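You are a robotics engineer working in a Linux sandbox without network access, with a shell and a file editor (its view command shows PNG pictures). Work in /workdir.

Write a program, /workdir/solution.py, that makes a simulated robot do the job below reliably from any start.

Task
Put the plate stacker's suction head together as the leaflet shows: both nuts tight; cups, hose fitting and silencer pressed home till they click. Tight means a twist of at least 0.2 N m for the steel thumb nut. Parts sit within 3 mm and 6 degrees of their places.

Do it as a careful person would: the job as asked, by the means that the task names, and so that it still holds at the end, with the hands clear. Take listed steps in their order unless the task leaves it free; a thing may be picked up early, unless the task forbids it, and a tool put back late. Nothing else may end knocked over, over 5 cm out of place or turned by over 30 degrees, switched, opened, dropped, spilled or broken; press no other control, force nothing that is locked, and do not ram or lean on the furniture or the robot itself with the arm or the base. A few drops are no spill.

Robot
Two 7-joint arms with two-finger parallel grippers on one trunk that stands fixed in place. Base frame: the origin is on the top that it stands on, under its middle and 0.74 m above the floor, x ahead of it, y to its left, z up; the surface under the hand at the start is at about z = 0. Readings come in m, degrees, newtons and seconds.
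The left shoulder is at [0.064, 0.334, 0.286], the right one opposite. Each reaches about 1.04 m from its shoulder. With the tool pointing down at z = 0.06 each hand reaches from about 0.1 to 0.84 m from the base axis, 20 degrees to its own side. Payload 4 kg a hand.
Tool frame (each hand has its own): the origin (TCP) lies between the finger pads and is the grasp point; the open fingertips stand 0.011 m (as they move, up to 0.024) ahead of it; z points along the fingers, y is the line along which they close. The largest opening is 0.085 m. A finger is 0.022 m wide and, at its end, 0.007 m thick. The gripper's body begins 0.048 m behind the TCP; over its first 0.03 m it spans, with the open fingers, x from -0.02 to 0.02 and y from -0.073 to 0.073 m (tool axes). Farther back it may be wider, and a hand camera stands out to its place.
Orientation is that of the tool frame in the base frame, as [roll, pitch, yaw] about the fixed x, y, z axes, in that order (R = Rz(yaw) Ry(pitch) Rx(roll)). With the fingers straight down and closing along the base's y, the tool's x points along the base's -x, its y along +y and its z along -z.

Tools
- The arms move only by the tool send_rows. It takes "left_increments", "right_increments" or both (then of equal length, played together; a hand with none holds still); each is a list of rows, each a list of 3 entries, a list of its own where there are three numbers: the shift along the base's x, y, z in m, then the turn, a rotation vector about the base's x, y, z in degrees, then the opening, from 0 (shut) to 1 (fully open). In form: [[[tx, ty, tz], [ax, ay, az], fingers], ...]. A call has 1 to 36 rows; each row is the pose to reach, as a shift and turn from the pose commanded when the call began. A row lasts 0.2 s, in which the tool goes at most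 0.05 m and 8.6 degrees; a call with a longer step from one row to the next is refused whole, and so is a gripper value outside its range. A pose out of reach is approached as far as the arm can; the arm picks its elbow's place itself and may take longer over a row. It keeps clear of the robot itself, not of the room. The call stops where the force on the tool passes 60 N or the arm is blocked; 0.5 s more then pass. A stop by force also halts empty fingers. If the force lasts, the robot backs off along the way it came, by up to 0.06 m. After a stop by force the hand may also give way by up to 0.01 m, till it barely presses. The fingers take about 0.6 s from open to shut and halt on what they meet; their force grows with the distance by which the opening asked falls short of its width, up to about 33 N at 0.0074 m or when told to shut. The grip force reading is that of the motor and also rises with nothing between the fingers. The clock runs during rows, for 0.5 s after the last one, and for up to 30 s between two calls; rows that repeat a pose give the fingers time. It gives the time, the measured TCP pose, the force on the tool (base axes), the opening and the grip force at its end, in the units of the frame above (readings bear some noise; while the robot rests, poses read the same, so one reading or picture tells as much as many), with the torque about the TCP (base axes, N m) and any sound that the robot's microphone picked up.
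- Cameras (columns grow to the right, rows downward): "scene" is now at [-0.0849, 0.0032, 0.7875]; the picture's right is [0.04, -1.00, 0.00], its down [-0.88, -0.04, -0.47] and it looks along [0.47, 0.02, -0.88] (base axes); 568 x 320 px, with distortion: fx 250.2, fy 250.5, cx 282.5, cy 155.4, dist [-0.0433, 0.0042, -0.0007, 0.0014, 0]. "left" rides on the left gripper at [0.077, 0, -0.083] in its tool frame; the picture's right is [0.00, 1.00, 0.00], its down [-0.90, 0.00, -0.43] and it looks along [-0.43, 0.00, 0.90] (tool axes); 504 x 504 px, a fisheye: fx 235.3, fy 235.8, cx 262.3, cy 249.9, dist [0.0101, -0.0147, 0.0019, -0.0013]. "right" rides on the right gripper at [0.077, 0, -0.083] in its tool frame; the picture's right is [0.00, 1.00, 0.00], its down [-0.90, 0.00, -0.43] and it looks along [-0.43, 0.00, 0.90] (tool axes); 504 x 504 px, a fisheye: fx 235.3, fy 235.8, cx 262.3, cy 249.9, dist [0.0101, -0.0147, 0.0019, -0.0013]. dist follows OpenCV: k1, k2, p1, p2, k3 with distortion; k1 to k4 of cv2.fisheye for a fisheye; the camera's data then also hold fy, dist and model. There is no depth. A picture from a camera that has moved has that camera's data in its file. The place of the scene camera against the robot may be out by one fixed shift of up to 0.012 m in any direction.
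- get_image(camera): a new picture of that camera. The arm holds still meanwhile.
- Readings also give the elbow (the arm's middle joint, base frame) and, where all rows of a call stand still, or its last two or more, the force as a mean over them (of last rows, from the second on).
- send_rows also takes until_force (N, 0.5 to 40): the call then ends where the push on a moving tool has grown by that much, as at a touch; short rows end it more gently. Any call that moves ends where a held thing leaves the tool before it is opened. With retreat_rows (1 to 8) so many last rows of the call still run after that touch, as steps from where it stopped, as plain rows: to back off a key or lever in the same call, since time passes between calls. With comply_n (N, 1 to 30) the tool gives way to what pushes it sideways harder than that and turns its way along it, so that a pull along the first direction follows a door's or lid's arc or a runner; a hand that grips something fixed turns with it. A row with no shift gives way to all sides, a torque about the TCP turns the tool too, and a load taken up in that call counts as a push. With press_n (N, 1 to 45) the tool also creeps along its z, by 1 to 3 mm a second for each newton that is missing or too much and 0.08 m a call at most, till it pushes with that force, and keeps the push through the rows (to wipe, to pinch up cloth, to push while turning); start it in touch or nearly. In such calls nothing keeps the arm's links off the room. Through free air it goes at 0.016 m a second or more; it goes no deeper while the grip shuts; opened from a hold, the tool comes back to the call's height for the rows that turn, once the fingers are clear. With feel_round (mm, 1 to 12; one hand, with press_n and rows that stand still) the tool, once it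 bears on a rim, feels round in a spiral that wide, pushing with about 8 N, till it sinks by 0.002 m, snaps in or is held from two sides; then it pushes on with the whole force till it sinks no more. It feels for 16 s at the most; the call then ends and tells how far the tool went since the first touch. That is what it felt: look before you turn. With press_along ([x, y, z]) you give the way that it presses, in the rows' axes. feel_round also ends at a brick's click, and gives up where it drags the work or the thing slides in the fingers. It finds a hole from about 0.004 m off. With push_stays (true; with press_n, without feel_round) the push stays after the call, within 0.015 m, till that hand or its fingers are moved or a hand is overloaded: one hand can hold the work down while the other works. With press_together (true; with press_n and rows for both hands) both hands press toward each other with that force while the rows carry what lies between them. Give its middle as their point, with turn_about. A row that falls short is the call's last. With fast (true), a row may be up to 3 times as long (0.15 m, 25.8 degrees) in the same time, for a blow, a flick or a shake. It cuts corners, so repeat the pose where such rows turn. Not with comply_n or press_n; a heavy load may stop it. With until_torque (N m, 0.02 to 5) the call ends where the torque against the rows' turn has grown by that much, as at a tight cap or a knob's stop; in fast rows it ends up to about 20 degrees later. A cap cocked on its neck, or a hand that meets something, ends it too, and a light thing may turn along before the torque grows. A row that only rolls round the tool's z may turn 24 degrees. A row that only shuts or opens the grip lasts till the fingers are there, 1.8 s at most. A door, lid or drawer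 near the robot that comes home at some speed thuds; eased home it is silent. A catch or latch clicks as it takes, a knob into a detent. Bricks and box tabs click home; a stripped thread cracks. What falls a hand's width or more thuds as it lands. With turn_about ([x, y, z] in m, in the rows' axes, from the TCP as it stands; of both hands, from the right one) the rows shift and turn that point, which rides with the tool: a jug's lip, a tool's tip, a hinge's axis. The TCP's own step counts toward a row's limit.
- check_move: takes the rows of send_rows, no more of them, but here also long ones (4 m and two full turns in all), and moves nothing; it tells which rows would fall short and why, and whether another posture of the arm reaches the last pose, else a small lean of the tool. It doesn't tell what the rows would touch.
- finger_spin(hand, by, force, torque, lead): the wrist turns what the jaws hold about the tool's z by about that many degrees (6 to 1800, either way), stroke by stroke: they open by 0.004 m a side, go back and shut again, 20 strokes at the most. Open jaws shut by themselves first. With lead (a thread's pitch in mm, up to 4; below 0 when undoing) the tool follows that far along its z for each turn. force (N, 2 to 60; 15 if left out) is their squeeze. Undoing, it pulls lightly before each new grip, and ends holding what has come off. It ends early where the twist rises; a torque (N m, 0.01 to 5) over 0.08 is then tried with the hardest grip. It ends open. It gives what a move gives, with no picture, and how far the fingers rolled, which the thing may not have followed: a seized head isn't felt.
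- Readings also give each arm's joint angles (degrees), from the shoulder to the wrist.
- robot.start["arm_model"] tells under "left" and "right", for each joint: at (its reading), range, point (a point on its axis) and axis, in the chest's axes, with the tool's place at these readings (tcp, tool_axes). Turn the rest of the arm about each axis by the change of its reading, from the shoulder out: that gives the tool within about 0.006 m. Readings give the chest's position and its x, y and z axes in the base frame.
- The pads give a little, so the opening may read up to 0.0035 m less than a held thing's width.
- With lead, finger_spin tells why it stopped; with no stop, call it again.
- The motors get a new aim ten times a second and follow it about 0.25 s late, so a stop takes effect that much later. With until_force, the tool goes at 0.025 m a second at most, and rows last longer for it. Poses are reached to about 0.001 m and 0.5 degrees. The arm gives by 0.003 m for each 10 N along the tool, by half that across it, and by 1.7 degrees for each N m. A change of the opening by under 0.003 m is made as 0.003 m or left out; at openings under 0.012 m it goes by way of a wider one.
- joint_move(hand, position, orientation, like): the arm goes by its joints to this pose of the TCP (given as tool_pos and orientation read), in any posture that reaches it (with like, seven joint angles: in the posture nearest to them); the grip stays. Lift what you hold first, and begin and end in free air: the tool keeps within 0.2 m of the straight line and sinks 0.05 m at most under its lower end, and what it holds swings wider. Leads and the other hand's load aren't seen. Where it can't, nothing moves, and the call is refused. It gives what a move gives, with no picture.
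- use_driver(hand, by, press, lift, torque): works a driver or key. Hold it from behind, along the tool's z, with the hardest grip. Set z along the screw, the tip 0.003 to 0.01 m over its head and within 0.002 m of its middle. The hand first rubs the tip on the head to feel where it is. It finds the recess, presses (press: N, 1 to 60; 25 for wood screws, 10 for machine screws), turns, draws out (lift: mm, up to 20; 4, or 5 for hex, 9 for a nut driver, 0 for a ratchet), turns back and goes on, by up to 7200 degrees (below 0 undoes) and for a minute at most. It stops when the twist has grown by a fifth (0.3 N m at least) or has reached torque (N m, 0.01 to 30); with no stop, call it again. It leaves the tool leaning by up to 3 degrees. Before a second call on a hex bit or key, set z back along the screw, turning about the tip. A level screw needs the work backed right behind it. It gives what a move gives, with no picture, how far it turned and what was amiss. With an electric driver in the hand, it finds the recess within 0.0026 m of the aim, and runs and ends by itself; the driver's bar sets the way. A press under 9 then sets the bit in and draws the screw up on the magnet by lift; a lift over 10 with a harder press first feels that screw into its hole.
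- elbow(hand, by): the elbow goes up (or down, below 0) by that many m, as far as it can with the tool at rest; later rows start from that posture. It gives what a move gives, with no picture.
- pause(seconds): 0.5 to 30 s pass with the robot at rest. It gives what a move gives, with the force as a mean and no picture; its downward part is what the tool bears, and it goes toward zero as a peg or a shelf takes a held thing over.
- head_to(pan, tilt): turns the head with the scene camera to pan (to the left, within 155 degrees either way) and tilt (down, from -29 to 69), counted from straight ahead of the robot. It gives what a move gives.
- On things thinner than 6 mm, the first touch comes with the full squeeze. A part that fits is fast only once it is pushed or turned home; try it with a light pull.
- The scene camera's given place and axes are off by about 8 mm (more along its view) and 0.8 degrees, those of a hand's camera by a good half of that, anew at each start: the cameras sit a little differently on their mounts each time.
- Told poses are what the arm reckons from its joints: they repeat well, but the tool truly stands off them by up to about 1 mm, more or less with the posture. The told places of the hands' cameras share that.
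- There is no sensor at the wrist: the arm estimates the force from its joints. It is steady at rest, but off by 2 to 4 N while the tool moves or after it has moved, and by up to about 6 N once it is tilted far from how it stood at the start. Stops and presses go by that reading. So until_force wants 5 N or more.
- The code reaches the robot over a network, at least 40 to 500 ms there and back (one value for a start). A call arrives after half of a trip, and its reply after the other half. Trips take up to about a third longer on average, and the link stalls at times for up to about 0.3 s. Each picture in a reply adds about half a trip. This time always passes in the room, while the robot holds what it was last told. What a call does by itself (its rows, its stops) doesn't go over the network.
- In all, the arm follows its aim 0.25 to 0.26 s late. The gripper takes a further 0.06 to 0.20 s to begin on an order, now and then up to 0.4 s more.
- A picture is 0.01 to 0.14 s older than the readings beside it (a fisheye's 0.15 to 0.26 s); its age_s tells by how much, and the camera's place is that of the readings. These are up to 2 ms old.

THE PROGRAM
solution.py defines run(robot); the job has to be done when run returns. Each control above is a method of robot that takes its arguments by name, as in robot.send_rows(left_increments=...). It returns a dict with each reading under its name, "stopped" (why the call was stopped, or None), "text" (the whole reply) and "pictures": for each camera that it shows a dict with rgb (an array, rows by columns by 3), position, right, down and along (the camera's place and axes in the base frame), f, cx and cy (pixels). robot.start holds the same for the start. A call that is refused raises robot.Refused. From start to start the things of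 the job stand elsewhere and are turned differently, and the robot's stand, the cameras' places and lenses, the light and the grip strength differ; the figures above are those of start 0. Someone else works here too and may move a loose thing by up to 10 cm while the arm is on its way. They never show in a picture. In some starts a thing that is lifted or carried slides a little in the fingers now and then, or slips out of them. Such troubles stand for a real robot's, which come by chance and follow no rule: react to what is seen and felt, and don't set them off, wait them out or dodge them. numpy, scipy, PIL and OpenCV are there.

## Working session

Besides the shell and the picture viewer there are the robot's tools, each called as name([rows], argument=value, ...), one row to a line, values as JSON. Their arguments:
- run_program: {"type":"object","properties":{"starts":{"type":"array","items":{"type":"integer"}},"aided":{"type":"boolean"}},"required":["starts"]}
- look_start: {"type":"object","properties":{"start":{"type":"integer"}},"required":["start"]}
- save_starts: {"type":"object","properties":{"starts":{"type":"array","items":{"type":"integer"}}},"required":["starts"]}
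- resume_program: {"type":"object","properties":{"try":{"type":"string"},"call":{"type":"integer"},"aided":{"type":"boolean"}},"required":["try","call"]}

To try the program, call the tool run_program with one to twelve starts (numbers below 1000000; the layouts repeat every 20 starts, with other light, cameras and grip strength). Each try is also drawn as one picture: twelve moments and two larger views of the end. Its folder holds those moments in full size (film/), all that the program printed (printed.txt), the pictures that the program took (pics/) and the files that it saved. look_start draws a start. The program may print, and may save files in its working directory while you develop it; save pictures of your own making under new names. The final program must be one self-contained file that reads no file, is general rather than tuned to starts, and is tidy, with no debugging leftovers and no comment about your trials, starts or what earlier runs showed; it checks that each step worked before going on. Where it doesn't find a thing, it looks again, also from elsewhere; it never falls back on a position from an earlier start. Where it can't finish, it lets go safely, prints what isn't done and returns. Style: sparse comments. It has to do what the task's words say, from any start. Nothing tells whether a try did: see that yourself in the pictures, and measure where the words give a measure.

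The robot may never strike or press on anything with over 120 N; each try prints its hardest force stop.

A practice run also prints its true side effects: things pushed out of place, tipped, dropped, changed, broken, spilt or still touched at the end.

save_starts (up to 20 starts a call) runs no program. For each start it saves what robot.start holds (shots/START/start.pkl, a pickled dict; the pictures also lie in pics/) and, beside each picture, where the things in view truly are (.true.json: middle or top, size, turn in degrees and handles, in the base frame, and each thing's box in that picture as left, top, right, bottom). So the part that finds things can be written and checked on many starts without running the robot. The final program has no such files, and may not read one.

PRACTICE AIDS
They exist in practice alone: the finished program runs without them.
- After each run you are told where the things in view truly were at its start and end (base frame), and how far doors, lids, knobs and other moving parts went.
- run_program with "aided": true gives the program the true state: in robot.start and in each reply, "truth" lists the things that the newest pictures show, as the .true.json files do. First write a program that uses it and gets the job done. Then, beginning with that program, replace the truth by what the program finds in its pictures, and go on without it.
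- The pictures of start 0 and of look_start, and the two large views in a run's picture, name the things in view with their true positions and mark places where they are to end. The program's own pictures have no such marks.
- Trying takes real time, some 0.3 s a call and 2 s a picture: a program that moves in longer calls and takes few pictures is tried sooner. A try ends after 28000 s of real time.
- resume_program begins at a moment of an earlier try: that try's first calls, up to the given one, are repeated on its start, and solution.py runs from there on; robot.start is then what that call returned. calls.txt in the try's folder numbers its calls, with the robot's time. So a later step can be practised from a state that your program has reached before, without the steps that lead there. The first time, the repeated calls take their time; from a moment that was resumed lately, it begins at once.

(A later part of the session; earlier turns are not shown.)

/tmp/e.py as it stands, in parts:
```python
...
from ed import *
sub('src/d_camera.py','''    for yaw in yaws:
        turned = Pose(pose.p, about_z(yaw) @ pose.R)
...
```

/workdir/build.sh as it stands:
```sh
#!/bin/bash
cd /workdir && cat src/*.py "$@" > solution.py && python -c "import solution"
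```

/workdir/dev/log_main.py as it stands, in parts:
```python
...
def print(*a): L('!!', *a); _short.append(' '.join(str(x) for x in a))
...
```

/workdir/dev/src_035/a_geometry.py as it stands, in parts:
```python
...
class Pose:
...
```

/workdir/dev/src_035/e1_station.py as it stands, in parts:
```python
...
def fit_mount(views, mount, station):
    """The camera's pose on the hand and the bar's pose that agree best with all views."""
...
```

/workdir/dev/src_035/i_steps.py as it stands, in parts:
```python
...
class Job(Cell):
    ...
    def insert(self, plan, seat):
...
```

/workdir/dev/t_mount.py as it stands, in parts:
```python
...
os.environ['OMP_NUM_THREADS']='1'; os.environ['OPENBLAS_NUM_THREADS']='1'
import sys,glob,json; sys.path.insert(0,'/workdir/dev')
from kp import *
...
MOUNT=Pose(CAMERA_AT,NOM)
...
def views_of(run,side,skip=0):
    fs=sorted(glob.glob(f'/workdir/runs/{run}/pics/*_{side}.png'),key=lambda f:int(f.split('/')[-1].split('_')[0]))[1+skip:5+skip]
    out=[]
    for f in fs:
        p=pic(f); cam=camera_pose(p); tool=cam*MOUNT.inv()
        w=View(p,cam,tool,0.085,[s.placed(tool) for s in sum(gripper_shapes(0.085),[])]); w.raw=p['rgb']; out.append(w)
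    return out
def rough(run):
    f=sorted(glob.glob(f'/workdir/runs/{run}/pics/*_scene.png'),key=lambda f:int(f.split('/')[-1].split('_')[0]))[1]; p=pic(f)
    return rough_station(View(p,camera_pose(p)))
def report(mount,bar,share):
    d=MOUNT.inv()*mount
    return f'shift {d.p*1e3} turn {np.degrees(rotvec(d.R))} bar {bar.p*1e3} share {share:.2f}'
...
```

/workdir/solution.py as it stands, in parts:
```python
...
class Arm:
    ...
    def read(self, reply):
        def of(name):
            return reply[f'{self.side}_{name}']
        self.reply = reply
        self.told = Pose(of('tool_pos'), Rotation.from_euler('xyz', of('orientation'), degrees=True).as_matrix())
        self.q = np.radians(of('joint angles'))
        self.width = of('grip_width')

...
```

```bash
cd /workdir && sed -i 's#src/d_camera.py#src/e1_station.py#' /tmp/e.py && python /tmp/e.py && ./build.sh && awk 'length>120' solution.py; diff solution.py dev/solution_035.py; time python dev/t_mount.py; sed -n '/def calibrate/,/def survey/p' src/g_cell.py; sed -n '/def survey/,/^    def [a-z_]*(self.*$/p' src/g_cell.py | head -60
```

```text
524c524
<     for yaw, batch in itertools.product(yaws, np.array_split(shifts, 1 + len(shifts) // 3000)):
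---
>     for yaw in yaws:
528c528
<         uv = view.project(world + batch[:, None])
---
>         uv = view.project(world + shifts[:, None])
532c532
<             best, found = score.max(), turned.shifted(batch[score.argmax()])
---
>             best, found = score.max(), turned.shifted(shifts[score.argmax()])
550c550
<     bar = match_outline(views[0], station, outline, grid(0.045, 0.0018, np.arange(-5, 6) * 0.005), range(-4, 5))
---
>     bar = match_outline(views[0], station, outline, grid(0.045, 0.0018), np.arange(-4, 4.1, 1))
553c553
<         rough = match_outline(view, bar, outline, grid(0.036, 0.0015, (-0.006, -0.002, 0.002, 0.006)), (-1, 0, 1))
---
>         rough = match_outline(view, bar, outline, grid(0.015, 0.0015, (-0.006, -0.002, 0.002, 0.006)), (-1, 0, 1))
569c569
<     spread = np.array([0.006, 0.006, 0.01] + [0.012] * 3 + [0.02, 0.02, 0.0007, 0.1] + [0.0002] * 3 * len(views))
---
>     spread = np.array([0.006] * 3 + [0.012] * 3 + [0.02, 0.02, 0.0007, 0.1] + [0.0002] * 3 * len(views))
1525c1525
<     def calibrate(self, arm, lift):
---
>     def calibrate(self, arm, first):
1530c1530
<             poses = [self.station * Pose((0, y * side + dy, z + lift), attitude(yaw * s, tilt))
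---
>             poses = [self.station * Pose((0, y * side + dy, z), attitude(yaw * s, tilt))
1543c1543
<         if arm is self.arms[0]:
---
>         if first:
1559c1559
<     def survey(self, lift):
---
>     def survey(self):
1562c1562
<         views = [view for arm in self.arms for view in self.calibrate(arm, lift)]
---
>         views = [view for arm in self.arms for view in self.calibrate(arm, arm is self.arms[0])]
1891c1891
<         for lift in (0.0, 0.025, 0.05):
---
>         for _ in range(3):
1893c1893
<                 return self.survey(lift)
---
>                 return self.survey()
[0.24 0.21 0.  ]
left shift [-3.37 -3.79 -4.77] turn [-0.62  0.29 -0.04] bar [240.12 209.71   0.13] share 0.97
right shift [-4.85 -0.05 20.73] turn [-0.57  0.24  0.09] bar [240.88 211.12   0.08] share 0.98
    def calibrate(self, arm, lift):
        """Measures from turned views of the bar how the camera sits on the hand, and where the bar is for this arm."""
        views = []
        side = np.sign(arm.chain.foot[1])
        for yaw, y, z, tilt in ((0, 0.0, 0.13, 0), (90, 0.0, 0.15, 0), (180, 0.0, 0.13, 0), (150, 0.02, 0.17, -15)):
            poses = [self.station * Pose((0, y * side + dy, z + lift), attitude(yaw * s, tilt))
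                     for s in (1, -1) for dy in (0, -0.05 * side)]
            q, cost = self.postures(arm, poses, ())
            if np.isfinite(cost.min()):
                self.travel(arm, q[(cost + (0, 0.5, 0, 0.5)).argmin()])
                arm.set_width(0.085)
                views.append(self.look(arm))
        if len(views) < 3:
            raise Trouble('the bar is out of reach')
        mount, bar, share = fit_mount(views, arm.mount, self.station)
        if share < 0.6:
            raise Trouble('the bar does not show as expected')
        arm.mount = mount
        if arm is self.arms[0]:
            self.set_station(Pose(bar.p * (1, 1, 0), bar.R))
        arm.bias = arm.bias + self.station.p - bar.p
        for view in views:
            view.cam = view.tool.shifted(self.station.p - bar.p) * mount
        return views

    def locate_leaflet(self, views):
        """Till the leaflet's stand is found, the arms keep out of all the room behind the fixture."""
        for y in (0.15, -0.15, 0.0):
            leaflet = find_leaflet([appraise(view, self.fixtures) for view in views], self.station)
            if leaflet:
                self.leaflet = [leaflet_shape(leaflet)]
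                return
            views = views + list(filter(None, [self.look_at(self.station((0.15, y, 0)), 0.3)]))

    def survey(self, lift):
    def survey(self, lift):
        """Measures the station and lists the parts. Those that belong in a rack are confirmed before they are taken."""
        self.find_station()
        views = [view for arm in self.arms for view in self.calibrate(arm, lift)]
        self.locate_leaflet(views)
        self.parts = [Part(STEM, self.station * Pose(place), True) for place in STEM_RACK]
        self.plate = Part(PLATE, self.station * PLATE_REST, True)
        self.plate.fixed = True
        self.parts.append(self.plate)
        self.shadow = [PLATE_SHADOW.placed(self.station)]
        for view in views:
            self.observe(view)

    def examine(self, suspect):
real	0m32.257s
user	0m32.397s
sys	0m1.474s
```

View /tmp/m.png

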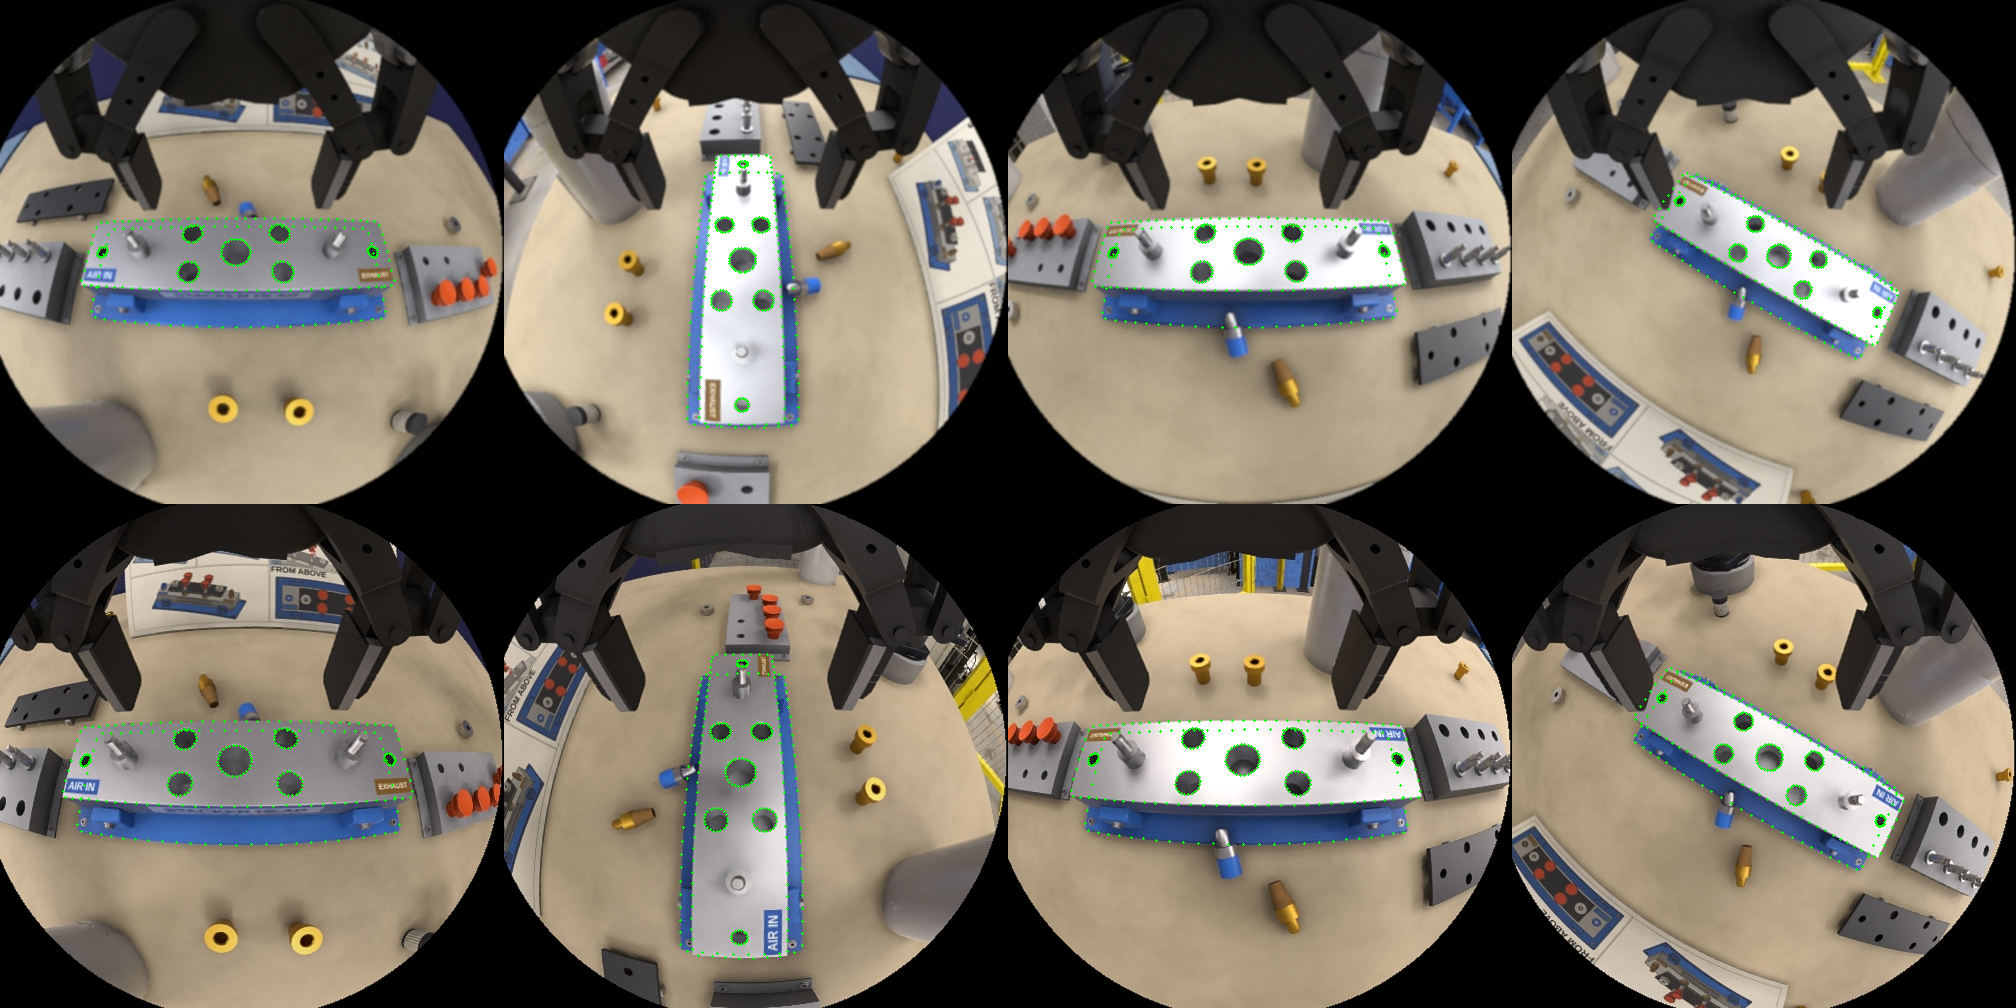

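```bash
cd /workdir && cat > dev/t_mount2.py <<'EOF'
import sys; sys.path.insert(0,'/workdir/dev')
from t_mount import *
runs=sorted(d.split('/')[-1] for d in glob.glob('/workdir/runs/03[67]_start*'))[int(sys.argv[1])::2][:8]
rng=np.random.default_rng(int(sys.argv[1]))
for run in runs:
    st=rough(run)
    for side in ('left','right'):
        ws=views_of(run,side)
        m,bar,share=fit_mount(ws,MOUNT,st); print(run,side,report(m,bar,share),flush=True)
        if side=='left': st=Pose(bar.p*(1,1,0),bar.R)
EOF
(python dev/t_mount2.py 0 > /tmp/a0.txt 2>&1 &) ; python dev/t_mount2.py 1 > /tmp/a1.txt 2>&1; sleep 10; cat /tmp/a0.txt /tmp/a1.txt
```

```text
036_start924 left shift [-0.25 -3.54 -3.98] turn [0.22 0.44 0.1 ] bar [289.92  60.77   0.01] share 0.96
036_start924 right shift [ 3.38 -5.43  2.89] turn [0.09 0.09 0.11] bar [288.14  60.45   0.26] share 0.97
036_start926 left shift [-1.69 -0.09 -1.99] turn [-0.37  0.13  0.02] bar [239.66  10.61   0.17] share 0.98
036_start926 right shift [ 3.4  -2.46  9.39] turn [-0.26  0.16  0.15] bar [239.64   9.41   0.24] share 0.97
036_start928 left shift [ 1.63 -0.98  0.49] turn [-0.13 -0.34  0.12] bar [239.86   9.95   0.44] share 0.97
036_start928 right shift [0.57 0.03 6.8 ] turn [-0.28  0.63 -0.05] bar [240.4   10.8    0.04] share 0.97
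036_start930 left shift [-1.8   0.45  2.15] turn [ 0.01 -0.1  -0.15] bar [239.77 -89.89   0.3 ] share 0.98
036_start930 right shift [ 2.09 -6.05  6.9 ] turn [-0.16  0.3   0.26] bar [241.25 -88.35  -0.29] share 0.97
036_start933 left shift [ 4.45  2.9  -9.44] turn [ 0.57 -0.34  0.05] bar [288.9 -40.    0.4] share 0.98
036_start933 right shift [ 1.53 -0.46  4.22] turn [0.02 0.21 0.1 ] bar [291.56 -39.89  -0.31] share 0.97
036_start941 left shift [ 1.51 -2.06  2.96] turn [ 0.01 -0.47  0.11] bar [ 290.58 -239.48    0.1 ] share 0.99
036_start941 right shift [-1.65 -1.15  3.42] turn [-0.02  0.29 -0.01] bar [ 288.11 -241.74    0.03] share 0.97
037_start932 left shift [ 4.   -0.33  0.97] turn [-0.11  0.53 -0.37] bar [290.36 -39.38   0.45] share 0.98
037_start932 right shift [2.59 3.21 8.09] turn [-0.17 -0.3   0.3 ] bar [288.69 -39.37   0.26] share 0.98
037_start935 left shift [-4.04 -5.49  2.07] turn [-0.41  0.19 -0.13] bar [240.06 -89.91   0.2 ] share 0.95
037_start935 right shift [ 0.31 -5.12 -8.98] turn [-0.19 -0.48 -0.46] bar [241.3  -88.81  -0.31] share 0.95
036_start925 left shift [-2.39  2.18 -1.36] turn [-0.22 -0.04  0.43] bar [290.28  60.52   0.21] share 0.96
036_start925 right shift [ -0.95   4.19 -12.66] turn [-0.44 -0.05 -0.05] bar [289.26  61.98  -0.38] share 0.97
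036_start927 left shift [-2.25 -0.01 -0.27] turn [ 0.27  0.51 -0.65] bar [ 190.08 -239.78    0.16] share 0.98
036_start927 right shift [-2.56  0.46 -8.97] turn [-0.27 -0.25 -0.28] bar [ 189.1  -238.03   -0.02] share 0.94
036_start929 left shift [ 0.23 -1.51 -3.2 ] turn [-0.13 -0.21 -0.22] bar [ 289.94 -190.34    0.25] share 0.97
036_start929 right shift [-6.83 -1.07 -6.72] turn [ 0.32  0.17 -0.39] bar [ 290.6  -188.35   -0.31] share 0.97
036_start931 left shift [-2.43  0.47  3.98] turn [-0.3   0.2   0.12] bar [239.83   9.12   0.16] share 0.95
036_start931 right shift [-0.   -2.67 -2.74] turn [-0.09 -0.   -0.08] bar [239.15  10.91   0.02] share 0.97
036_start939 left shift [-3.91  1.74 -4.73] turn [ 0.14 -0.11 -0.47] bar [ 290.93 -239.13    0.46] share 0.97
036_start939 right shift [-2.33 -0.08 -1.56] turn [0.12 0.25 0.12] bar [ 288.52 -238.48   -0.17] share 0.96
036_start961 left shift [-1.53  1.78  1.23] turn [-0.22  0.23  0.08] bar [ 289.96 -239.88   -0.01] share 0.97
036_start961 right shift [ 2.29  1.62 -8.42] turn [-0.23  0.13 -0.21] bar [ 288.3  -239.32   -0.21] share 0.97
037_start934 left shift [-2.15  0.9  -0.37] turn [-0.27 -0.35 -0.03] bar [ 289.71 -140.45    0.31] share 0.93
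037_start934 right shift [ 4.86 -3.35 -1.  ] turn [-0.32 -0.1  -0.16] bar [ 291.43 -139.53   -0.05] share 0.96
037_start936 left shift [-2.42 -5.86 -6.51] turn [-0.06  0.63 -0.61] bar [289.87 -40.19   0.41] share 0.95
037_start936 right shift [1.73 5.03 1.72] turn [-0.83 -0.19 -0.42] bar [291.75 -39.1    0.3 ] share 0.98
```

```bash
cd /workdir && ./build.sh && python -c "import ast;ast.parse(open('solution.py').read())" && cp solution.py dev/solution_038.py && rm -rf dev/src_038 && cp -r src dev/src_038
```

```text
(no output)
```

run_program(starts=[938,1000,1001,1002,1003,1004,1005,1006,1007,1008,1009,1018])

```text
start 938: the program ran to its end; ended at 1608 s after 567 calls; force stops 0; side effects: none; picture: runs/039_start938/film.png
truly, at the start (base frame, m): guide bush middle [0.057, 0.579, 0.016], turned 154.0 degrees; plunger stem middle [0.244, 0.553, 0.039], turned -90.0 degrees; guide bush middle [0.515, 0.428, 0.016], turned -5.0 degrees; plunger stem middle [0.244, 0.511, 0.039], turned -90.0 degrees; guide bush middle [0.119, 0.219, 0.016], turned -118.0 degrees; plunger stem middle [0.244, 0.469, 0.039], turned -90.0 degrees; guide bush middle [0.114, 0.162, 0.016], turned -18.0 degrees; plunger stem middle [0.244, 0.427, 0.039], turned -90.0 degrees; dust filter middle [0.077, 0.048, 0.019], turned 0.0 degrees; keeper plate middle [0.34, 0.47, 0.015], turned -90.0 degrees; suction cup middle [0.198, -0.007, 0.031], turned -90.0 degrees; suction cup middle [0.198, -0.049, 0.031], turned -90.0 degrees; suction cup middle [0.198, -0.091, 0.031], turned -90.0 degrees; suction cup middle [0.222, -0.135, 0.031], turned -83.0 degrees; steel thumb nut middle [0.117, -0.166, 0.008], turned 21.0 degrees; steel thumb nut middle [0.305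, -0.113, 0.008], turned -171.0 degrees
truly, at the end (base frame, m): plunger stem middle [0.223, 0.175, 0.068], turned 150.0 degrees; guide bush middle [0.257, 0.246, 0.045], turned -179.0 degrees; plunger stem middle [0.257, 0.174, 0.068], turned -165.0 degrees; guide bush middle [0.257, 0.174, 0.045], turned -52.0 degrees; plunger stem middle [0.257, 0.246, 0.068], turned -149.0 degrees; keeper plate middle [0.24, 0.21, 0.069], turned -90.0 degrees; suction cup middle [0.257, 0.246, 0.102], turned -90.0 degrees; suction cup middle [0.257, 0.174, 0.102], turned -75.0 degrees; suction cup middle [0.223, 0.247, 0.102], turned -135.0 degrees; suction cup middle [0.223, 0.175, 0.102], turned -128.0 degrees; steel thumb nut middle [0.24, 0.132, 0.08], turned 86.0 degrees; steel thumb nut middle [0.24, 0.288, 0.08], turned 142.0 degrees; hose fitting middle [0.24, 0.329, 0.058], turned 68.0 degrees; silencer middle [0.24, 0.091, 0.062], turned -60.0 degrees
The suction head is assembled.

start 1000: the program ran to its end; ended at 1478 s after 534 calls; force stops 0; side effects: none; picture: runs/039_start1000/film.png
truly, at the start (base frame, m): guide bush middle [0.324, 0.254, 0.009], turned -140.0 degrees; plunger stem middle [0.294, 0.203, 0.039], turned -90.0 degrees; guide bush middle [0.381, -0.035, 0.016], turned 134.0 degrees; plunger stem middle [0.294, 0.161, 0.039], turned -90.0 degrees; guide bush middle [0.137, 0.033, 0.016], turned 156.0 degrees; plunger stem middle [0.294, 0.119, 0.039], turned -90.0 degrees; guide bush middle [0.277, 0.3, 0.016], turned -57.0 degrees; plunger stem middle [0.294, 0.077, 0.039], turned -90.0 degrees; dust filter middle [0.406, -0.159, 0.019], turned 51.0 degrees; keeper plate middle [0.39, 0.12, 0.015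], turned -90.0 degrees; suction cup middle [0.248, -0.357, 0.031], turned -90.0 degrees; suction cup middle [0.248, -0.399, 0.031], turned -90.0 degrees; suction cup middle [0.248, -0.441, 0.031], turned -90.0 degrees; suction cup middle [0.248, -0.483, 0.031], turned -90.0 degrees; steel thumb nut middle [0.116, -0.448, 0.008], turned -152.0 degrees; steel thumb nut middle [0.402, -0.34, 0.008], turned -108.0 degrees
truly, at the end (base frame, m): plunger stem middle [0.273, -0.176, 0.068], turned 180.0 degrees; plunger stem middle [0.272, -0.105, 0.068], turned -76.0 degrees; plunger stem middle [0.307, -0.177, 0.068], turned -90.0 degrees; keeper plate middle [0.29, -0.14, 0.069], turned -91.0 degrees; suction cup middle [0.307, -0.104, 0.102], turned -60.0 degrees; suction cup middle [0.307, -0.177, 0.102], turned -150.0 degrees; suction cup middle [0.272, -0.105, 0.102], turned -180.0 degrees; suction cup middle [0.273, -0.176, 0.102], turned 59.0 degrees; steel thumb nut middle [0.29, -0.218, 0.08], turned -110.0 degrees; steel thumb nut middle [0.29, -0.062, 0.08], turned -51.0 degrees; hose fitting middle [0.29, -0.021, 0.058], turned 173.0 degrees; silencer middle [0.29, -0.259, 0.062], turned -43.0 degrees
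thumb nut: it is not where it was seen
The suction head is assembled.

start 1001: the program ran to its end; ended at 1805 s after 565 calls; force stops 0; side effects: none; picture: runs/039_start1001/film.png
truly, at the start (base frame, m): guide bush middle [0.112, 0.015, 0.016], turned -148.0 degrees; plunger stem middle [0.294, 0.103, 0.039], turned -90.0 degrees; guide bush middle [0.166, -0.242, 0.016], turned 144.0 degrees; plunger stem middle [0.294, 0.061, 0.039], turned -90.0 degrees; guide bush middle [0.248, 0.175, 0.016], turned -37.0 degrees; plunger stem middle [0.294, 0.019, 0.039], turned -90.0 degrees; guide bush middle [0.387, -0.179, 0.016], turned -23.0 degrees; plunger stem middle [0.294, -0.023, 0.039], turned -90.0 degrees; dust filter middle [0.471, -0.493, 0.019], turned -94.0 degrees; keeper plate middle [0.39, 0.02, 0.015], turned -90.0 degrees; suction cup middle [0.26, -0.455, 0.031], turned -96.0 degrees; suction cup middle [0.248, -0.499, 0.031], turned -90.0 degrees; suction cup middle [0.248, -0.541, 0.031], turned -90.0 degrees; suction cup middle [0.248, -0.583, 0.031], turned -90.0 degrees; steel thumb nut middle [0.484, -0.419, 0.008], turned -74.0 degrees; steel thumb nut middle [0.276, -0.666, 0.008], turned 83.0 degrees
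truly, at the end (base frame, m): guide bush middle [0.272, -0.204, 0.045], turned 173.0 degrees; plunger stem middle [0.273, -0.275, 0.068], turned -180.0 degrees; plunger stem middle [0.272, -0.204, 0.068], turned -150.0 degrees; guide bush middle [0.273, -0.275, 0.045], turned -157.0 degrees; plunger stem middle [0.307, -0.277, 0.068], turned -165.0 degrees; plunger stem middle [0.307, -0.203, 0.068], turned -135.0 degrees; dust filter middle [0.29, -0.24, 0.047], turned -64.0 degrees; keeper plate middle [0.289, -0.24, 0.069], turned -90.0 degrees; suction cup middle [0.307, -0.203, 0.102], turned -157.0 degrees; suction cup middle [0.307, -0.277, 0.102], turned -90.0 degrees; suction cup middle [0.272, -0.204, 0.102], turned 45.0 degrees; suction cup middle [0.273, -0.275, 0.102], turned 30.0 degrees; steel thumb nut middle [0.29, -0.162, 0.08], turned -38.0 degrees; steel thumb nut middle [0.29, -0.318, 0.08], turned 120.0 degrees; hose fitting middle [0.29, -0.121, 0.058], turned -69.0 degrees; silencer middle [0.29, -0.359, 0.062], turned -45.0 degrees
guide bush: it is not where it was seen
The suction head is assembled.

start 1002: the program ran to its end; ended at 1675 s after 522 calls; force stops 0; side effects: none; picture: runs/039_start1002/film.png
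truly, at the start (base frame, m): guide bush middle [0.337, 0.045, 0.024], turned -88.0 degrees; plunger stem middle [0.294, 0.403, 0.039], turned -90.0 degrees; guide bush middle [0.381, 0.147, 0.016], turned -7.0 degrees; plunger stem middle [0.294, 0.361, 0.039], turned -90.0 degrees; guide bush middle [0.072, 0.227, 0.016], turned 50.0 degrees; plunger stem middle [0.294, 0.319, 0.039], turned -90.0 degrees; guide bush middle [0.181, 0.236, 0.016], turned 77.0 degrees; plunger stem middle [0.294, 0.277, 0.039], turned -90.0 degrees; dust filter middle [0.144, -0.224, 0.019], turned 153.0 degrees; keeper plate middle [0.39, 0.32, 0.015], turned -90.0 degrees; suction cup middle [0.248, -0.157, 0.031], turned -90.0 degrees; suction cup middle [0.248, -0.199, 0.031], turned -90.0 degrees; suction cup middle [0.248, -0.241, 0.031], turned -90.0 degrees; suction cup middle [0.264, -0.284, 0.031], turned -91.0 degrees; steel thumb nut middle [0.444, -0.254, 0.008], turned -159.0 degrees; steel thumb nut middle [0.09, -0.234, 0.008], turned 47.0 degrees
truly, at the end (base frame, m): keeper plate middle [0.289, 0.06, 0.069], turned -90.0 degrees; suction cup middle [0.308, 0.096, 0.102], turned -90.0 degrees; suction cup middle [0.307, 0.024, 0.102], turned -90.0 degrees; suction cup middle [0.273, 0.096, 0.102], turned 0.0 degrees; suction cup middle [0.273, 0.024, 0.102], turned -120.0 degrees; steel thumb nut middle [0.29, -0.018, 0.08], turned 110.0 degrees; steel thumb nut middle [0.29, 0.138, 0.08], turned -83.0 degrees; hose fitting middle [0.29, 0.179, 0.058], turned 67.0 degrees; silencer middle [0.29, -0.059, 0.062], turned -30.0 degrees
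The suction head is assembled.

start 1003: the program ran to its end; ended at 1479 s after 536 calls; force stops 0; side effects: none; picture: runs/039_start1003/film.png
truly, at the start (base frame, m): guide bush middle [0.153, 0.022, 0.016], turned -80.0 degrees; plunger stem middle [0.294, 0.203, 0.039], turned -90.0 degrees; guide bush middle [0.168, -0.078, 0.016], turned 171.0 degrees; plunger stem middle [0.294, 0.161, 0.039], turned -90.0 degrees; guide bush middle [0.433, -0.036, 0.016], turned 55.0 degrees; plunger stem middle [0.294, 0.119, 0.039], turned -90.0 degrees; guide bush middle [0.337, -0.016, 0.024], turned 82.0 degrees; plunger stem middle [0.294, 0.077, 0.039], turned -90.0 degrees; dust filter middle [0.167, -0.196, 0.019], turned 36.0 degrees; keeper plate middle [0.39, 0.12, 0.015], turned -90.0 degrees; suction cup middle [0.248, -0.357, 0.031], turned -90.0 degrees; suction cup middle [0.248, -0.399, 0.031], turned -90.0 degrees; suction cup middle [0.248, -0.441, 0.031], turned -90.0 degrees; suction cup middle [0.248, -0.483, 0.031], turned -90.0 degrees; steel thumb nut middle [0.462, -0.103, 0.008], turned 102.0 degrees; steel thumb nut middle [0.36, -0.405, 0.008], turned 124.0 degrees
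truly, at the end (base frame, m): plunger stem middle [0.274, -0.105, 0.068], turned -90.0 degrees; guide bush middle [0.307, -0.104, 0.045], turned -173.0 degrees; plunger stem middle [0.307, -0.104, 0.068], turned -75.0 degrees; keeper plate middle [0.29, -0.141, 0.069], turned -90.0 degrees; suction cup middle [0.307, -0.104, 0.102], turned -120.0 degrees; suction cup middle [0.307, -0.177, 0.102], turned -90.0 degrees; suction cup middle [0.274, -0.105, 0.102], turned 165.0 degrees; suction cup middle [0.274, -0.176, 0.102], turned 75.0 degrees; steel thumb nut middle [0.29, -0.062, 0.08], turned 45.0 degrees; steel thumb nut middle [0.29, -0.218, 0.08], turned 116.0 degrees; hose fitting middle [0.29, -0.021, 0.058], turned 97.0 degrees; silencer middle [0.29, -0.259, 0.062], turned -152.0 degrees
The suction head is assembled.

start 1004: the program ran to its end; ended at 1577 s after 586 calls; force stops 0; side effects: none; picture: runs/039_start1004/film.png
truly, at the start (base frame, m): guide bush middle [0.304, 0.217, 0.013], turned -135.0 degrees; plunger stem middle [0.294, 0.403, 0.039], turned -90.0 degrees; guide bush middle [0.174, 0.126, 0.016], turned -122.0 degrees; plunger stem middle [0.294, 0.361, 0.039], turned -90.0 degrees; guide bush middle [0.39, 0.161, 0.016], turned 34.0 degrees; plunger stem middle [0.294, 0.319, 0.039], turned -90.0 degrees; guide bush middle [0.39, 0.485, 0.016], turned -122.0 degrees; plunger stem middle [0.294, 0.277, 0.039], turned -90.0 degrees; dust filter middle [0.356, -0.126, 0.019], turned 102.0 degrees; keeper plate middle [0.39, 0.32, 0.015], turned -90.0 degrees; suction cup middle [0.248, -0.157, 0.031], turned -90.0 degrees; suction cup middle [0.248, -0.199, 0.031], turned -90.0 degrees; suction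 cup middle [0.248, -0.241, 0.031], turned -90.0 degrees; suction cup middle [0.248, -0.283, 0.031], turned -90.0 degrees; steel thumb nut middle [0.497, -0.232, 0.008], turned -168.0 degrees; steel thumb nut middle [0.184, -0.004, 0.008], turned -33.0 degrees
truly, at the end (base frame, m): plunger stem middle [0.273, 0.024, 0.068], turned -120.0 degrees; plunger stem middle [0.273, 0.096, 0.068], turned -75.0 degrees; keeper plate middle [0.29, 0.06, 0.069], turned -91.0 degrees; suction cup middle [0.308, 0.096, 0.102], turned -91.0 degrees; suction cup middle [0.307, 0.024, 0.102], turned -60.0 degrees; suction cup middle [0.273, 0.096, 0.102], turned -135.0 degrees; suction cup middle [0.273, 0.024, 0.102], turned -45.0 degrees; steel thumb nut middle [0.29, -0.018, 0.08], turned -125.0 degrees; steel thumb nut middle [0.29, 0.138, 0.08], turned -13.0 degrees; hose fitting middle [0.29, 0.179, 0.058], turned 67.0 degrees; silencer middle [0.29, -0.059, 0.062], turned -104.0 degrees
guide bush: it is not where it was seen
The suction head is assembled.

start 1005: the program ran to its end; ended at 1800 s after 601 calls; force stops 0; side effects: none; picture: runs/039_start1005/film.png
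truly, at the start (base frame, m): guide bush middle [0.189, 0.161, 0.016], turned -175.0 degrees; plunger stem middle [0.294, 0.403, 0.039], turned -90.0 degrees; guide bush middle [0.332, 0.464, 0.016], turned 125.0 degrees; plunger stem middle [0.294, 0.361, 0.039], turned -90.0 degrees; guide bush middle [0.373, 0.122, 0.016], turned -31.0 degrees; plunger stem middle [0.294, 0.319, 0.039], turned -90.0 degrees; guide bush middle [0.379, 0.191, 0.016], turned 37.0 degrees; plunger stem middle [0.294, 0.277, 0.039], turned -90.0 degrees; dust filter middle [0.482, -0.187, 0.019], turned 21.0 degrees; keeper plate middle [0.39, 0.32, 0.015], turned -90.0 degrees; suction cup middle [0.248, -0.157, 0.031], turned -90.0 degrees; suction cup middle [0.248, -0.199, 0.031], turned -90.0 degrees; suction cup middle [0.248, -0.241, 0.031], turned -90.0 degrees; suction cup middle [0.248, -0.283, 0.031], turned -90.0 degrees; steel thumb nut middle [0.478, 0.072, 0.008], turned -40.0 degrees; steel thumb nut middle [0.406, -0.028, 0.008], turned -64.0 degrees
truly, at the end (base frame, m): plunger stem middle [0.274, 0.023, 0.068], turned -90.0 degrees; guide bush middle [0.273, 0.024, 0.045], turned 7.0 degrees; plunger stem middle [0.273, 0.096, 0.068], turned -105.0 degrees; plunger stem middle [0.306, 0.024, 0.068], turned -46.0 degrees; plunger stem middle [0.307, 0.095, 0.068], turned -105.0 degrees; keeper plate middle [0.29, 0.059, 0.069], turned -90.0 degrees; suction cup middle [0.307, 0.095, 0.102], turned -75.0 degrees; suction cup middle [0.306, 0.024, 0.102], turned -64.0 degrees; suction cup middle [0.273, 0.096, 0.102], turned -135.0 degrees; suction cup middle [0.274, 0.023, 0.102], turned -59.0 degrees; steel thumb nut middle [0.29, -0.018, 0.08], turned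 -71.0 degrees; steel thumb nut middle [0.29, 0.138, 0.08], turned -105.0 degrees; hose fitting middle [0.29, 0.179, 0.058], turned 68.0 degrees; silencer middle [0.29, -0.059, 0.062], turned -105.0 degrees
guide bush: it slipped out of the fingers
The suction head is assembled.

start 1006: the program ran to its end; ended at 1325 s after 462 calls; force stops 0; side effects: none; picture: runs/039_start1006/film.png
truly, at the start (base frame, m): guide bush middle [0.283, 0.258, 0.016], turned -139.0 degrees; plunger stem middle [0.244, 0.353, 0.039], turned -90.0 degrees; guide bush middle [0.117, 0.25, 0.016], turned 117.0 degrees; plunger stem middle [0.244, 0.311, 0.039], turned -90.0 degrees; guide bush middle [0.093, 0.014, 0.016], turned 117.0 degrees; plunger stem middle [0.244, 0.269, 0.039], turned -90.0 degrees; guide bush middle [0.435, 0.202, 0.016], turned 124.0 degrees; plunger stem middle [0.244, 0.227, 0.039], turned -90.0 degrees; dust filter middle [0.358, -0.248, 0.019], turned -53.0 degrees; keeper plate middle [0.34, 0.27, 0.015], turned -90.0 degrees; suction cup middle [0.198, -0.207, 0.031], turned -90.0 degrees; suction cup middle [0.198, -0.249, 0.031], turned -90.0 degrees; suction cup middle [0.198, -0.291, 0.031], turned -90.0 degrees; suction cup middle [0.198, -0.333, 0.031], turned -90.0 degrees; steel thumb nut middle [0.147, -0.386, 0.008], turned 85.0 degrees; steel thumb nut middle [0.381, -0.079, 0.008], turned 139.0 degrees
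truly, at the end (base frame, m): keeper plate middle [0.239, 0.011, 0.069], turned -90.0 degrees; suction cup middle [0.257, 0.046, 0.102], turned -105.0 degrees; suction cup middle [0.257, -0.026, 0.102], turned -105.0 degrees; suction cup middle [0.223, 0.046, 0.102], turned -30.0 degrees; suction cup middle [0.223, -0.026, 0.102], turned -75.0 degrees; steel thumb nut middle [0.24, -0.068, 0.08], turned 159.0 degrees; steel thumb nut middle [0.24, 0.088, 0.08], turned 157.0 degrees; hose fitting middle [0.24, 0.129, 0.058], turned 67.0 degrees; silencer middle [0.24, -0.109, 0.062], turned -27.0 degrees
The suction head is assembled.

start 1007: the program ran to its end; ended at 1590 s after 602 calls; force stops 0; side effects: none; picture: runs/039_start1007/film.png
truly, at the start (base frame, m): guide bush middle [0.12, -0.14, 0.009], turned 109.0 degrees; plunger stem middle [0.194, 0.103, 0.039], turned -90.0 degrees; guide bush middle [-0.005, -0.084, 0.016], turned 87.0 degrees; plunger stem middle [0.194, 0.061, 0.039], turned -90.0 degrees; guide bush middle [0.141, -0.219, 0.024], turned -82.0 degrees; plunger stem middle [0.194, 0.019, 0.039], turned -90.0 degrees; guide bush middle [0.054, -0.195, 0.016], turned -111.0 degrees; plunger stem middle [0.194, -0.023, 0.039], turned -90.0 degrees; dust filter middle [0.324, -0.168, 0.019], turned 149.0 degrees; keeper plate middle [0.29, 0.02, 0.015], turned -90.0 degrees; suction cup middle [0.166, -0.455, 0.031], turned -92.0 degrees; suction cup middle [0.148, -0.499, 0.031], turned -90.0 degrees; suction cup middle [0.148, -0.541, 0.031], turned -90.0 degrees; suction cup middle [0.162, -0.586, 0.031], turned -86.0 degrees; steel thumb nut middle [-0.009, -0.229, 0.008], turned 27.0 degrees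; steel thumb nut middle [0.059, -0.588, 0.008], turned -114.0 degrees
truly, at the end (base frame, m): guide bush middle [0.207, -0.276, 0.045], turned 172.0 degrees; guide bush middle [0.207, -0.204, 0.045], turned -52.0 degrees; plunger stem middle [0.208, -0.276, 0.068], turned -45.0 degrees; keeper plate middle [0.19, -0.241, 0.069], turned -90.0 degrees; suction cup middle [0.207, -0.205, 0.102], turned 133.0 degrees; suction cup middle [0.208, -0.276, 0.102], turned -30.0 degrees; suction cup middle [0.173, -0.205, 0.102], turned 30.0 degrees; suction cup middle [0.173, -0.277, 0.102], turned 108.0 degrees; steel thumb nut middle [0.19, -0.162, 0.08], turned 104.0 degrees; steel thumb nut middle [0.19, -0.318, 0.08], turned -25.0 degrees; hose fitting middle [0.19, -0.121, 0.058], turned 82.0 degrees; silencer middle [0.19, -0.359, 0.062], turned -30.0 degrees
The suction head is assembled.

start 1008: the program ran to its end; ended at 1288 s after 487 calls; force stops 0; side effects: none; picture: runs/039_start1008/film.png
truly, at the start (base frame, m): guide bush middle [0.039, 0.211, 0.016], turned 52.0 degrees; plunger stem middle [0.244, 0.353, 0.039], turned -90.0 degrees; guide bush middle [0.371, 0.088, 0.016], turned 144.0 degrees; plunger stem middle [0.244, 0.311, 0.039], turned -90.0 degrees; guide bush middle [0.13, 0.043, 0.016], turned 36.0 degrees; plunger stem middle [0.244, 0.269, 0.039], turned -90.0 degrees; guide bush middle [0.32, 0.059, 0.016], turned -145.0 degrees; plunger stem middle [0.244, 0.227, 0.039], turned -90.0 degrees; dust filter middle [0.331, -0.101, 0.019], turned 153.0 degrees; keeper plate middle [0.34, 0.27, 0.015], turned -90.0 degrees; suction cup middle [0.198, -0.207, 0.031], turned -90.0 degrees; suction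 cup middle [0.198, -0.249, 0.031], turned -90.0 degrees; suction cup middle [0.198, -0.291, 0.031], turned -90.0 degrees; suction cup middle [0.198, -0.333, 0.031], turned -90.0 degrees; steel thumb nut middle [0.479, -0.347, 0.008], turned -76.0 degrees; steel thumb nut middle [0.317, -0.266, 0.008], turned -156.0 degrees
truly, at the end (base frame, m): guide bush middle [0.257, -0.026, 0.045], turned -8.0 degrees; plunger stem middle [0.257, -0.026, 0.068], turned -150.0 degrees; guide bush middle [0.257, 0.046, 0.045], turned -129.0 degrees; plunger stem middle [0.257, 0.046, 0.068], turned -120.0 degrees; keeper plate middle [0.24, 0.01, 0.069], turned -90.0 degrees; suction cup middle [0.257, 0.046, 0.102], turned -75.0 degrees; suction cup middle [0.257, -0.026, 0.102], turned -75.0 degrees; suction cup middle [0.223, 0.046, 0.102], turned -144.0 degrees; suction cup middle [0.223, -0.026, 0.102], turned -135.0 degrees; steel thumb nut middle [0.24, -0.068, 0.08], turned -45.0 degrees; steel thumb nut middle [0.24, 0.088, 0.08], turned 134.0 degrees; hose fitting middle [0.24, 0.129, 0.058], turned 67.0 degrees; silencer middle [0.24, -0.109, 0.062], turned -45.0 degrees
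keeper plate: it slipped out of the fingers
The suction head is assembled.

start 1009: the program ran to its end; ended at 1524 s after 511 calls; force stops 0; side effects: none; picture: runs/039_start1009/film.png
truly, at the start (base frame, m): guide bush middle [0.14, -0.097, 0.016], turned 140.0 degrees; plunger stem middle [0.294, 0.153, 0.039], turned -90.0 degrees; guide bush middle [0.457, -0.05, 0.016], turned -79.0 degrees; plunger stem middle [0.294, 0.111, 0.039], turned -90.0 degrees; guide bush middle [0.181, 0.022, 0.016], turned -90.0 degrees; plunger stem middle [0.294, 0.069, 0.039], turned -90.0 degrees; guide bush middle [0.135, 0.093, 0.016], turned -84.0 degrees; plunger stem middle [0.294, 0.027, 0.039], turned -90.0 degrees; dust filter middle [0.331, -0.597, 0.019], turned -136.0 degrees; keeper plate middle [0.39, 0.07, 0.015], turned -90.0 degrees; suction cup middle [0.248, -0.407, 0.031], turned -90.0 degrees; suction cup middle [0.248, -0.449, 0.031], turned -90.0 degrees; suction cup middle [0.248, -0.491, 0.031], turned -90.0 degrees; suction cup middle [0.248, -0.533, 0.031], turned -90.0 degrees; steel thumb nut middle [0.448, -0.502, 0.008], turned -111.0 degrees; steel thumb nut middle [0.408, -0.343, 0.008], turned 25.0 degrees
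truly, at the end (base frame, m): guide bush middle [0.307, -0.154, 0.045], turned 110.0 degrees; guide bush middle [0.307, -0.227, 0.045], turned -108.0 degrees; plunger stem middle [0.273, -0.153, 0.068], turned -150.0 degrees; plunger stem middle [0.307, -0.226, 0.068], turned -150.0 degrees; plunger stem middle [0.307, -0.154, 0.068], turned -120.0 degrees; keeper plate middle [0.29, -0.19, 0.069], turned -90.0 degrees; suction cup middle [0.307, -0.154, 0.102], turned 45.0 degrees; suction cup middle [0.307, -0.226, 0.102], turned 45.0 degrees; suction cup middle [0.273, -0.153, 0.102], turned 15.0 degrees; suction cup middle [0.273, -0.226, 0.102], turned -15.0 degrees; steel thumb nut middle [0.29, -0.268, 0.08], turned -107.0 degrees; steel thumb nut middle [0.29, -0.112, 0.08], turned 87.0 degrees; hose fitting middle [0.29, -0.071, 0.058], turned 68.0 degrees; silencer middle [0.29, -0.309, 0.062], turned -30.0 degrees
The suction head is assembled.

start 1018: the program ran to its end; ended at 1564 s after 551 calls; force stops 0; side effects: none; picture: runs/039_start1018/film.png
truly, at the start (base frame, m): guide bush middle [0.057, 0.579, 0.016], turned 154.0 degrees; plunger stem middle [0.244, 0.553, 0.039], turned -90.0 degrees; guide bush middle [0.515, 0.428, 0.016], turned -5.0 degrees; plunger stem middle [0.244, 0.511, 0.039], turned -90.0 degrees; guide bush middle [0.119, 0.219, 0.016], turned -118.0 degrees; plunger stem middle [0.244, 0.469, 0.039], turned -90.0 degrees; guide bush middle [0.114, 0.162, 0.016], turned -18.0 degrees; plunger stem middle [0.244, 0.427, 0.039], turned -90.0 degrees; dust filter middle [0.077, 0.048, 0.019], turned 0.0 degrees; keeper plate middle [0.34, 0.47, 0.015], turned -90.0 degrees; suction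 cup middle [0.198, -0.007, 0.031], turned -90.0 degrees; suction cup middle [0.198, -0.049, 0.031], turned -90.0 degrees; suction cup middle [0.198, -0.091, 0.031], turned -90.0 degrees; suction cup middle [0.222, -0.135, 0.031], turned -83.0 degrees; steel thumb nut middle [0.117, -0.166, 0.008], turned 21.0 degrees; steel thumb nut middle [0.305, -0.113, 0.008], turned -171.0 degrees
truly, at the end (base frame, m): plunger stem middle [0.223, 0.174, 0.068], turned -106.0 degrees; guide bush middle [0.257, 0.246, 0.045], turned 171.0 degrees; plunger stem middle [0.257, 0.174, 0.068], turned 165.0 degrees; guide bush middle [0.257, 0.174, 0.045], turned -54.0 degrees; plunger stem middle [0.258, 0.246, 0.068], turned -151.0 degrees; keeper plate middle [0.239, 0.209, 0.069], turned 90.0 degrees; suction cup middle [0.258, 0.246, 0.102], turned -75.0 degrees; suction cup middle [0.257, 0.174, 0.102], turned -75.0 degrees; suction cup middle [0.223, 0.247, 0.102], turned -60.0 degrees; suction cup middle [0.223, 0.174, 0.102], turned -114.0 degrees; steel thumb nut middle [0.24, 0.132, 0.08], turned 81.0 degrees; steel thumb nut middle [0.24, 0.288, 0.08], turned 134.0 degrees; hose fitting middle [0.24, 0.329, 0.058], turned 66.0 degrees; silencer middle [0.24, 0.091, 0.062], turned -60.0 degrees
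The suction head is assembled.
```

```bash
cd /workdir; grep -n -i "plate" src/h_planner.py src/i_steps.py src/g_cell.py src/c_shapes.py | head -60; python dev/leafdiff.py 039
```

```text
src/h_planner.py:25:    if kind is not PLATE:
src/i_steps.py:22:    Seat(PLATE, (0, 0), STEM_TOP, PLATE_SEAT),
src/i_steps.py:23:    *[Seat(NUT, place, STUD_TOP, PLATE_TOP, 0.08) for place in STUDS],
src/i_steps.py:56:        if seat.kind is PLATE:
src/i_steps.py:57:            self.plate.fixed, self.shadow = False, []
src/i_steps.py:113:        if view and seat.kind is PLATE and not shows_at(view, beneath, self.fixtures):
src/i_steps.py:240:        while left > PLAY and not arm.snapped and (kind is PLATE or depth - left < 0.008):
src/i_steps.py:269:            place[2] = max(PLATE_TOP + 0.0055 + fingertip(NUT.width), place[2] - rolled_by / 360 * PITCH * MM)
src/g_cell.py:30:        self.station = self.plate = None
src/g_cell.py:218:        """Finds the blue fixture plate roughly with the scene camera."""
src/g_cell.py:275:        self.plate = Part(PLATE, self.station * PLATE_REST, True)
src/g_cell.py:276:        self.plate.fixed = True
src/g_cell.py:277:        self.parts.append(self.plate)
src/g_cell.py:278:        self.shadow = [PLATE_SHADOW.placed(self.station)]
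src/c_shapes.py:128:PLATE_SEAT = 0.067
src/c_shapes.py:129:PLATE_TOP = 0.073
src/c_shapes.py:135:PLATE_REST = Pose((0.1, 0.26, 0.012), about_z(90))
src/c_shapes.py:138:PLATE_SHADOW = block((68, 132), (200, 320), (-1, 0.1), STEEL)
src/c_shapes.py:153:      for x, y in STUDS for top, radius in ((PLATE_SEAT, 0.008), (STUD_TOP, 0.004))],
```

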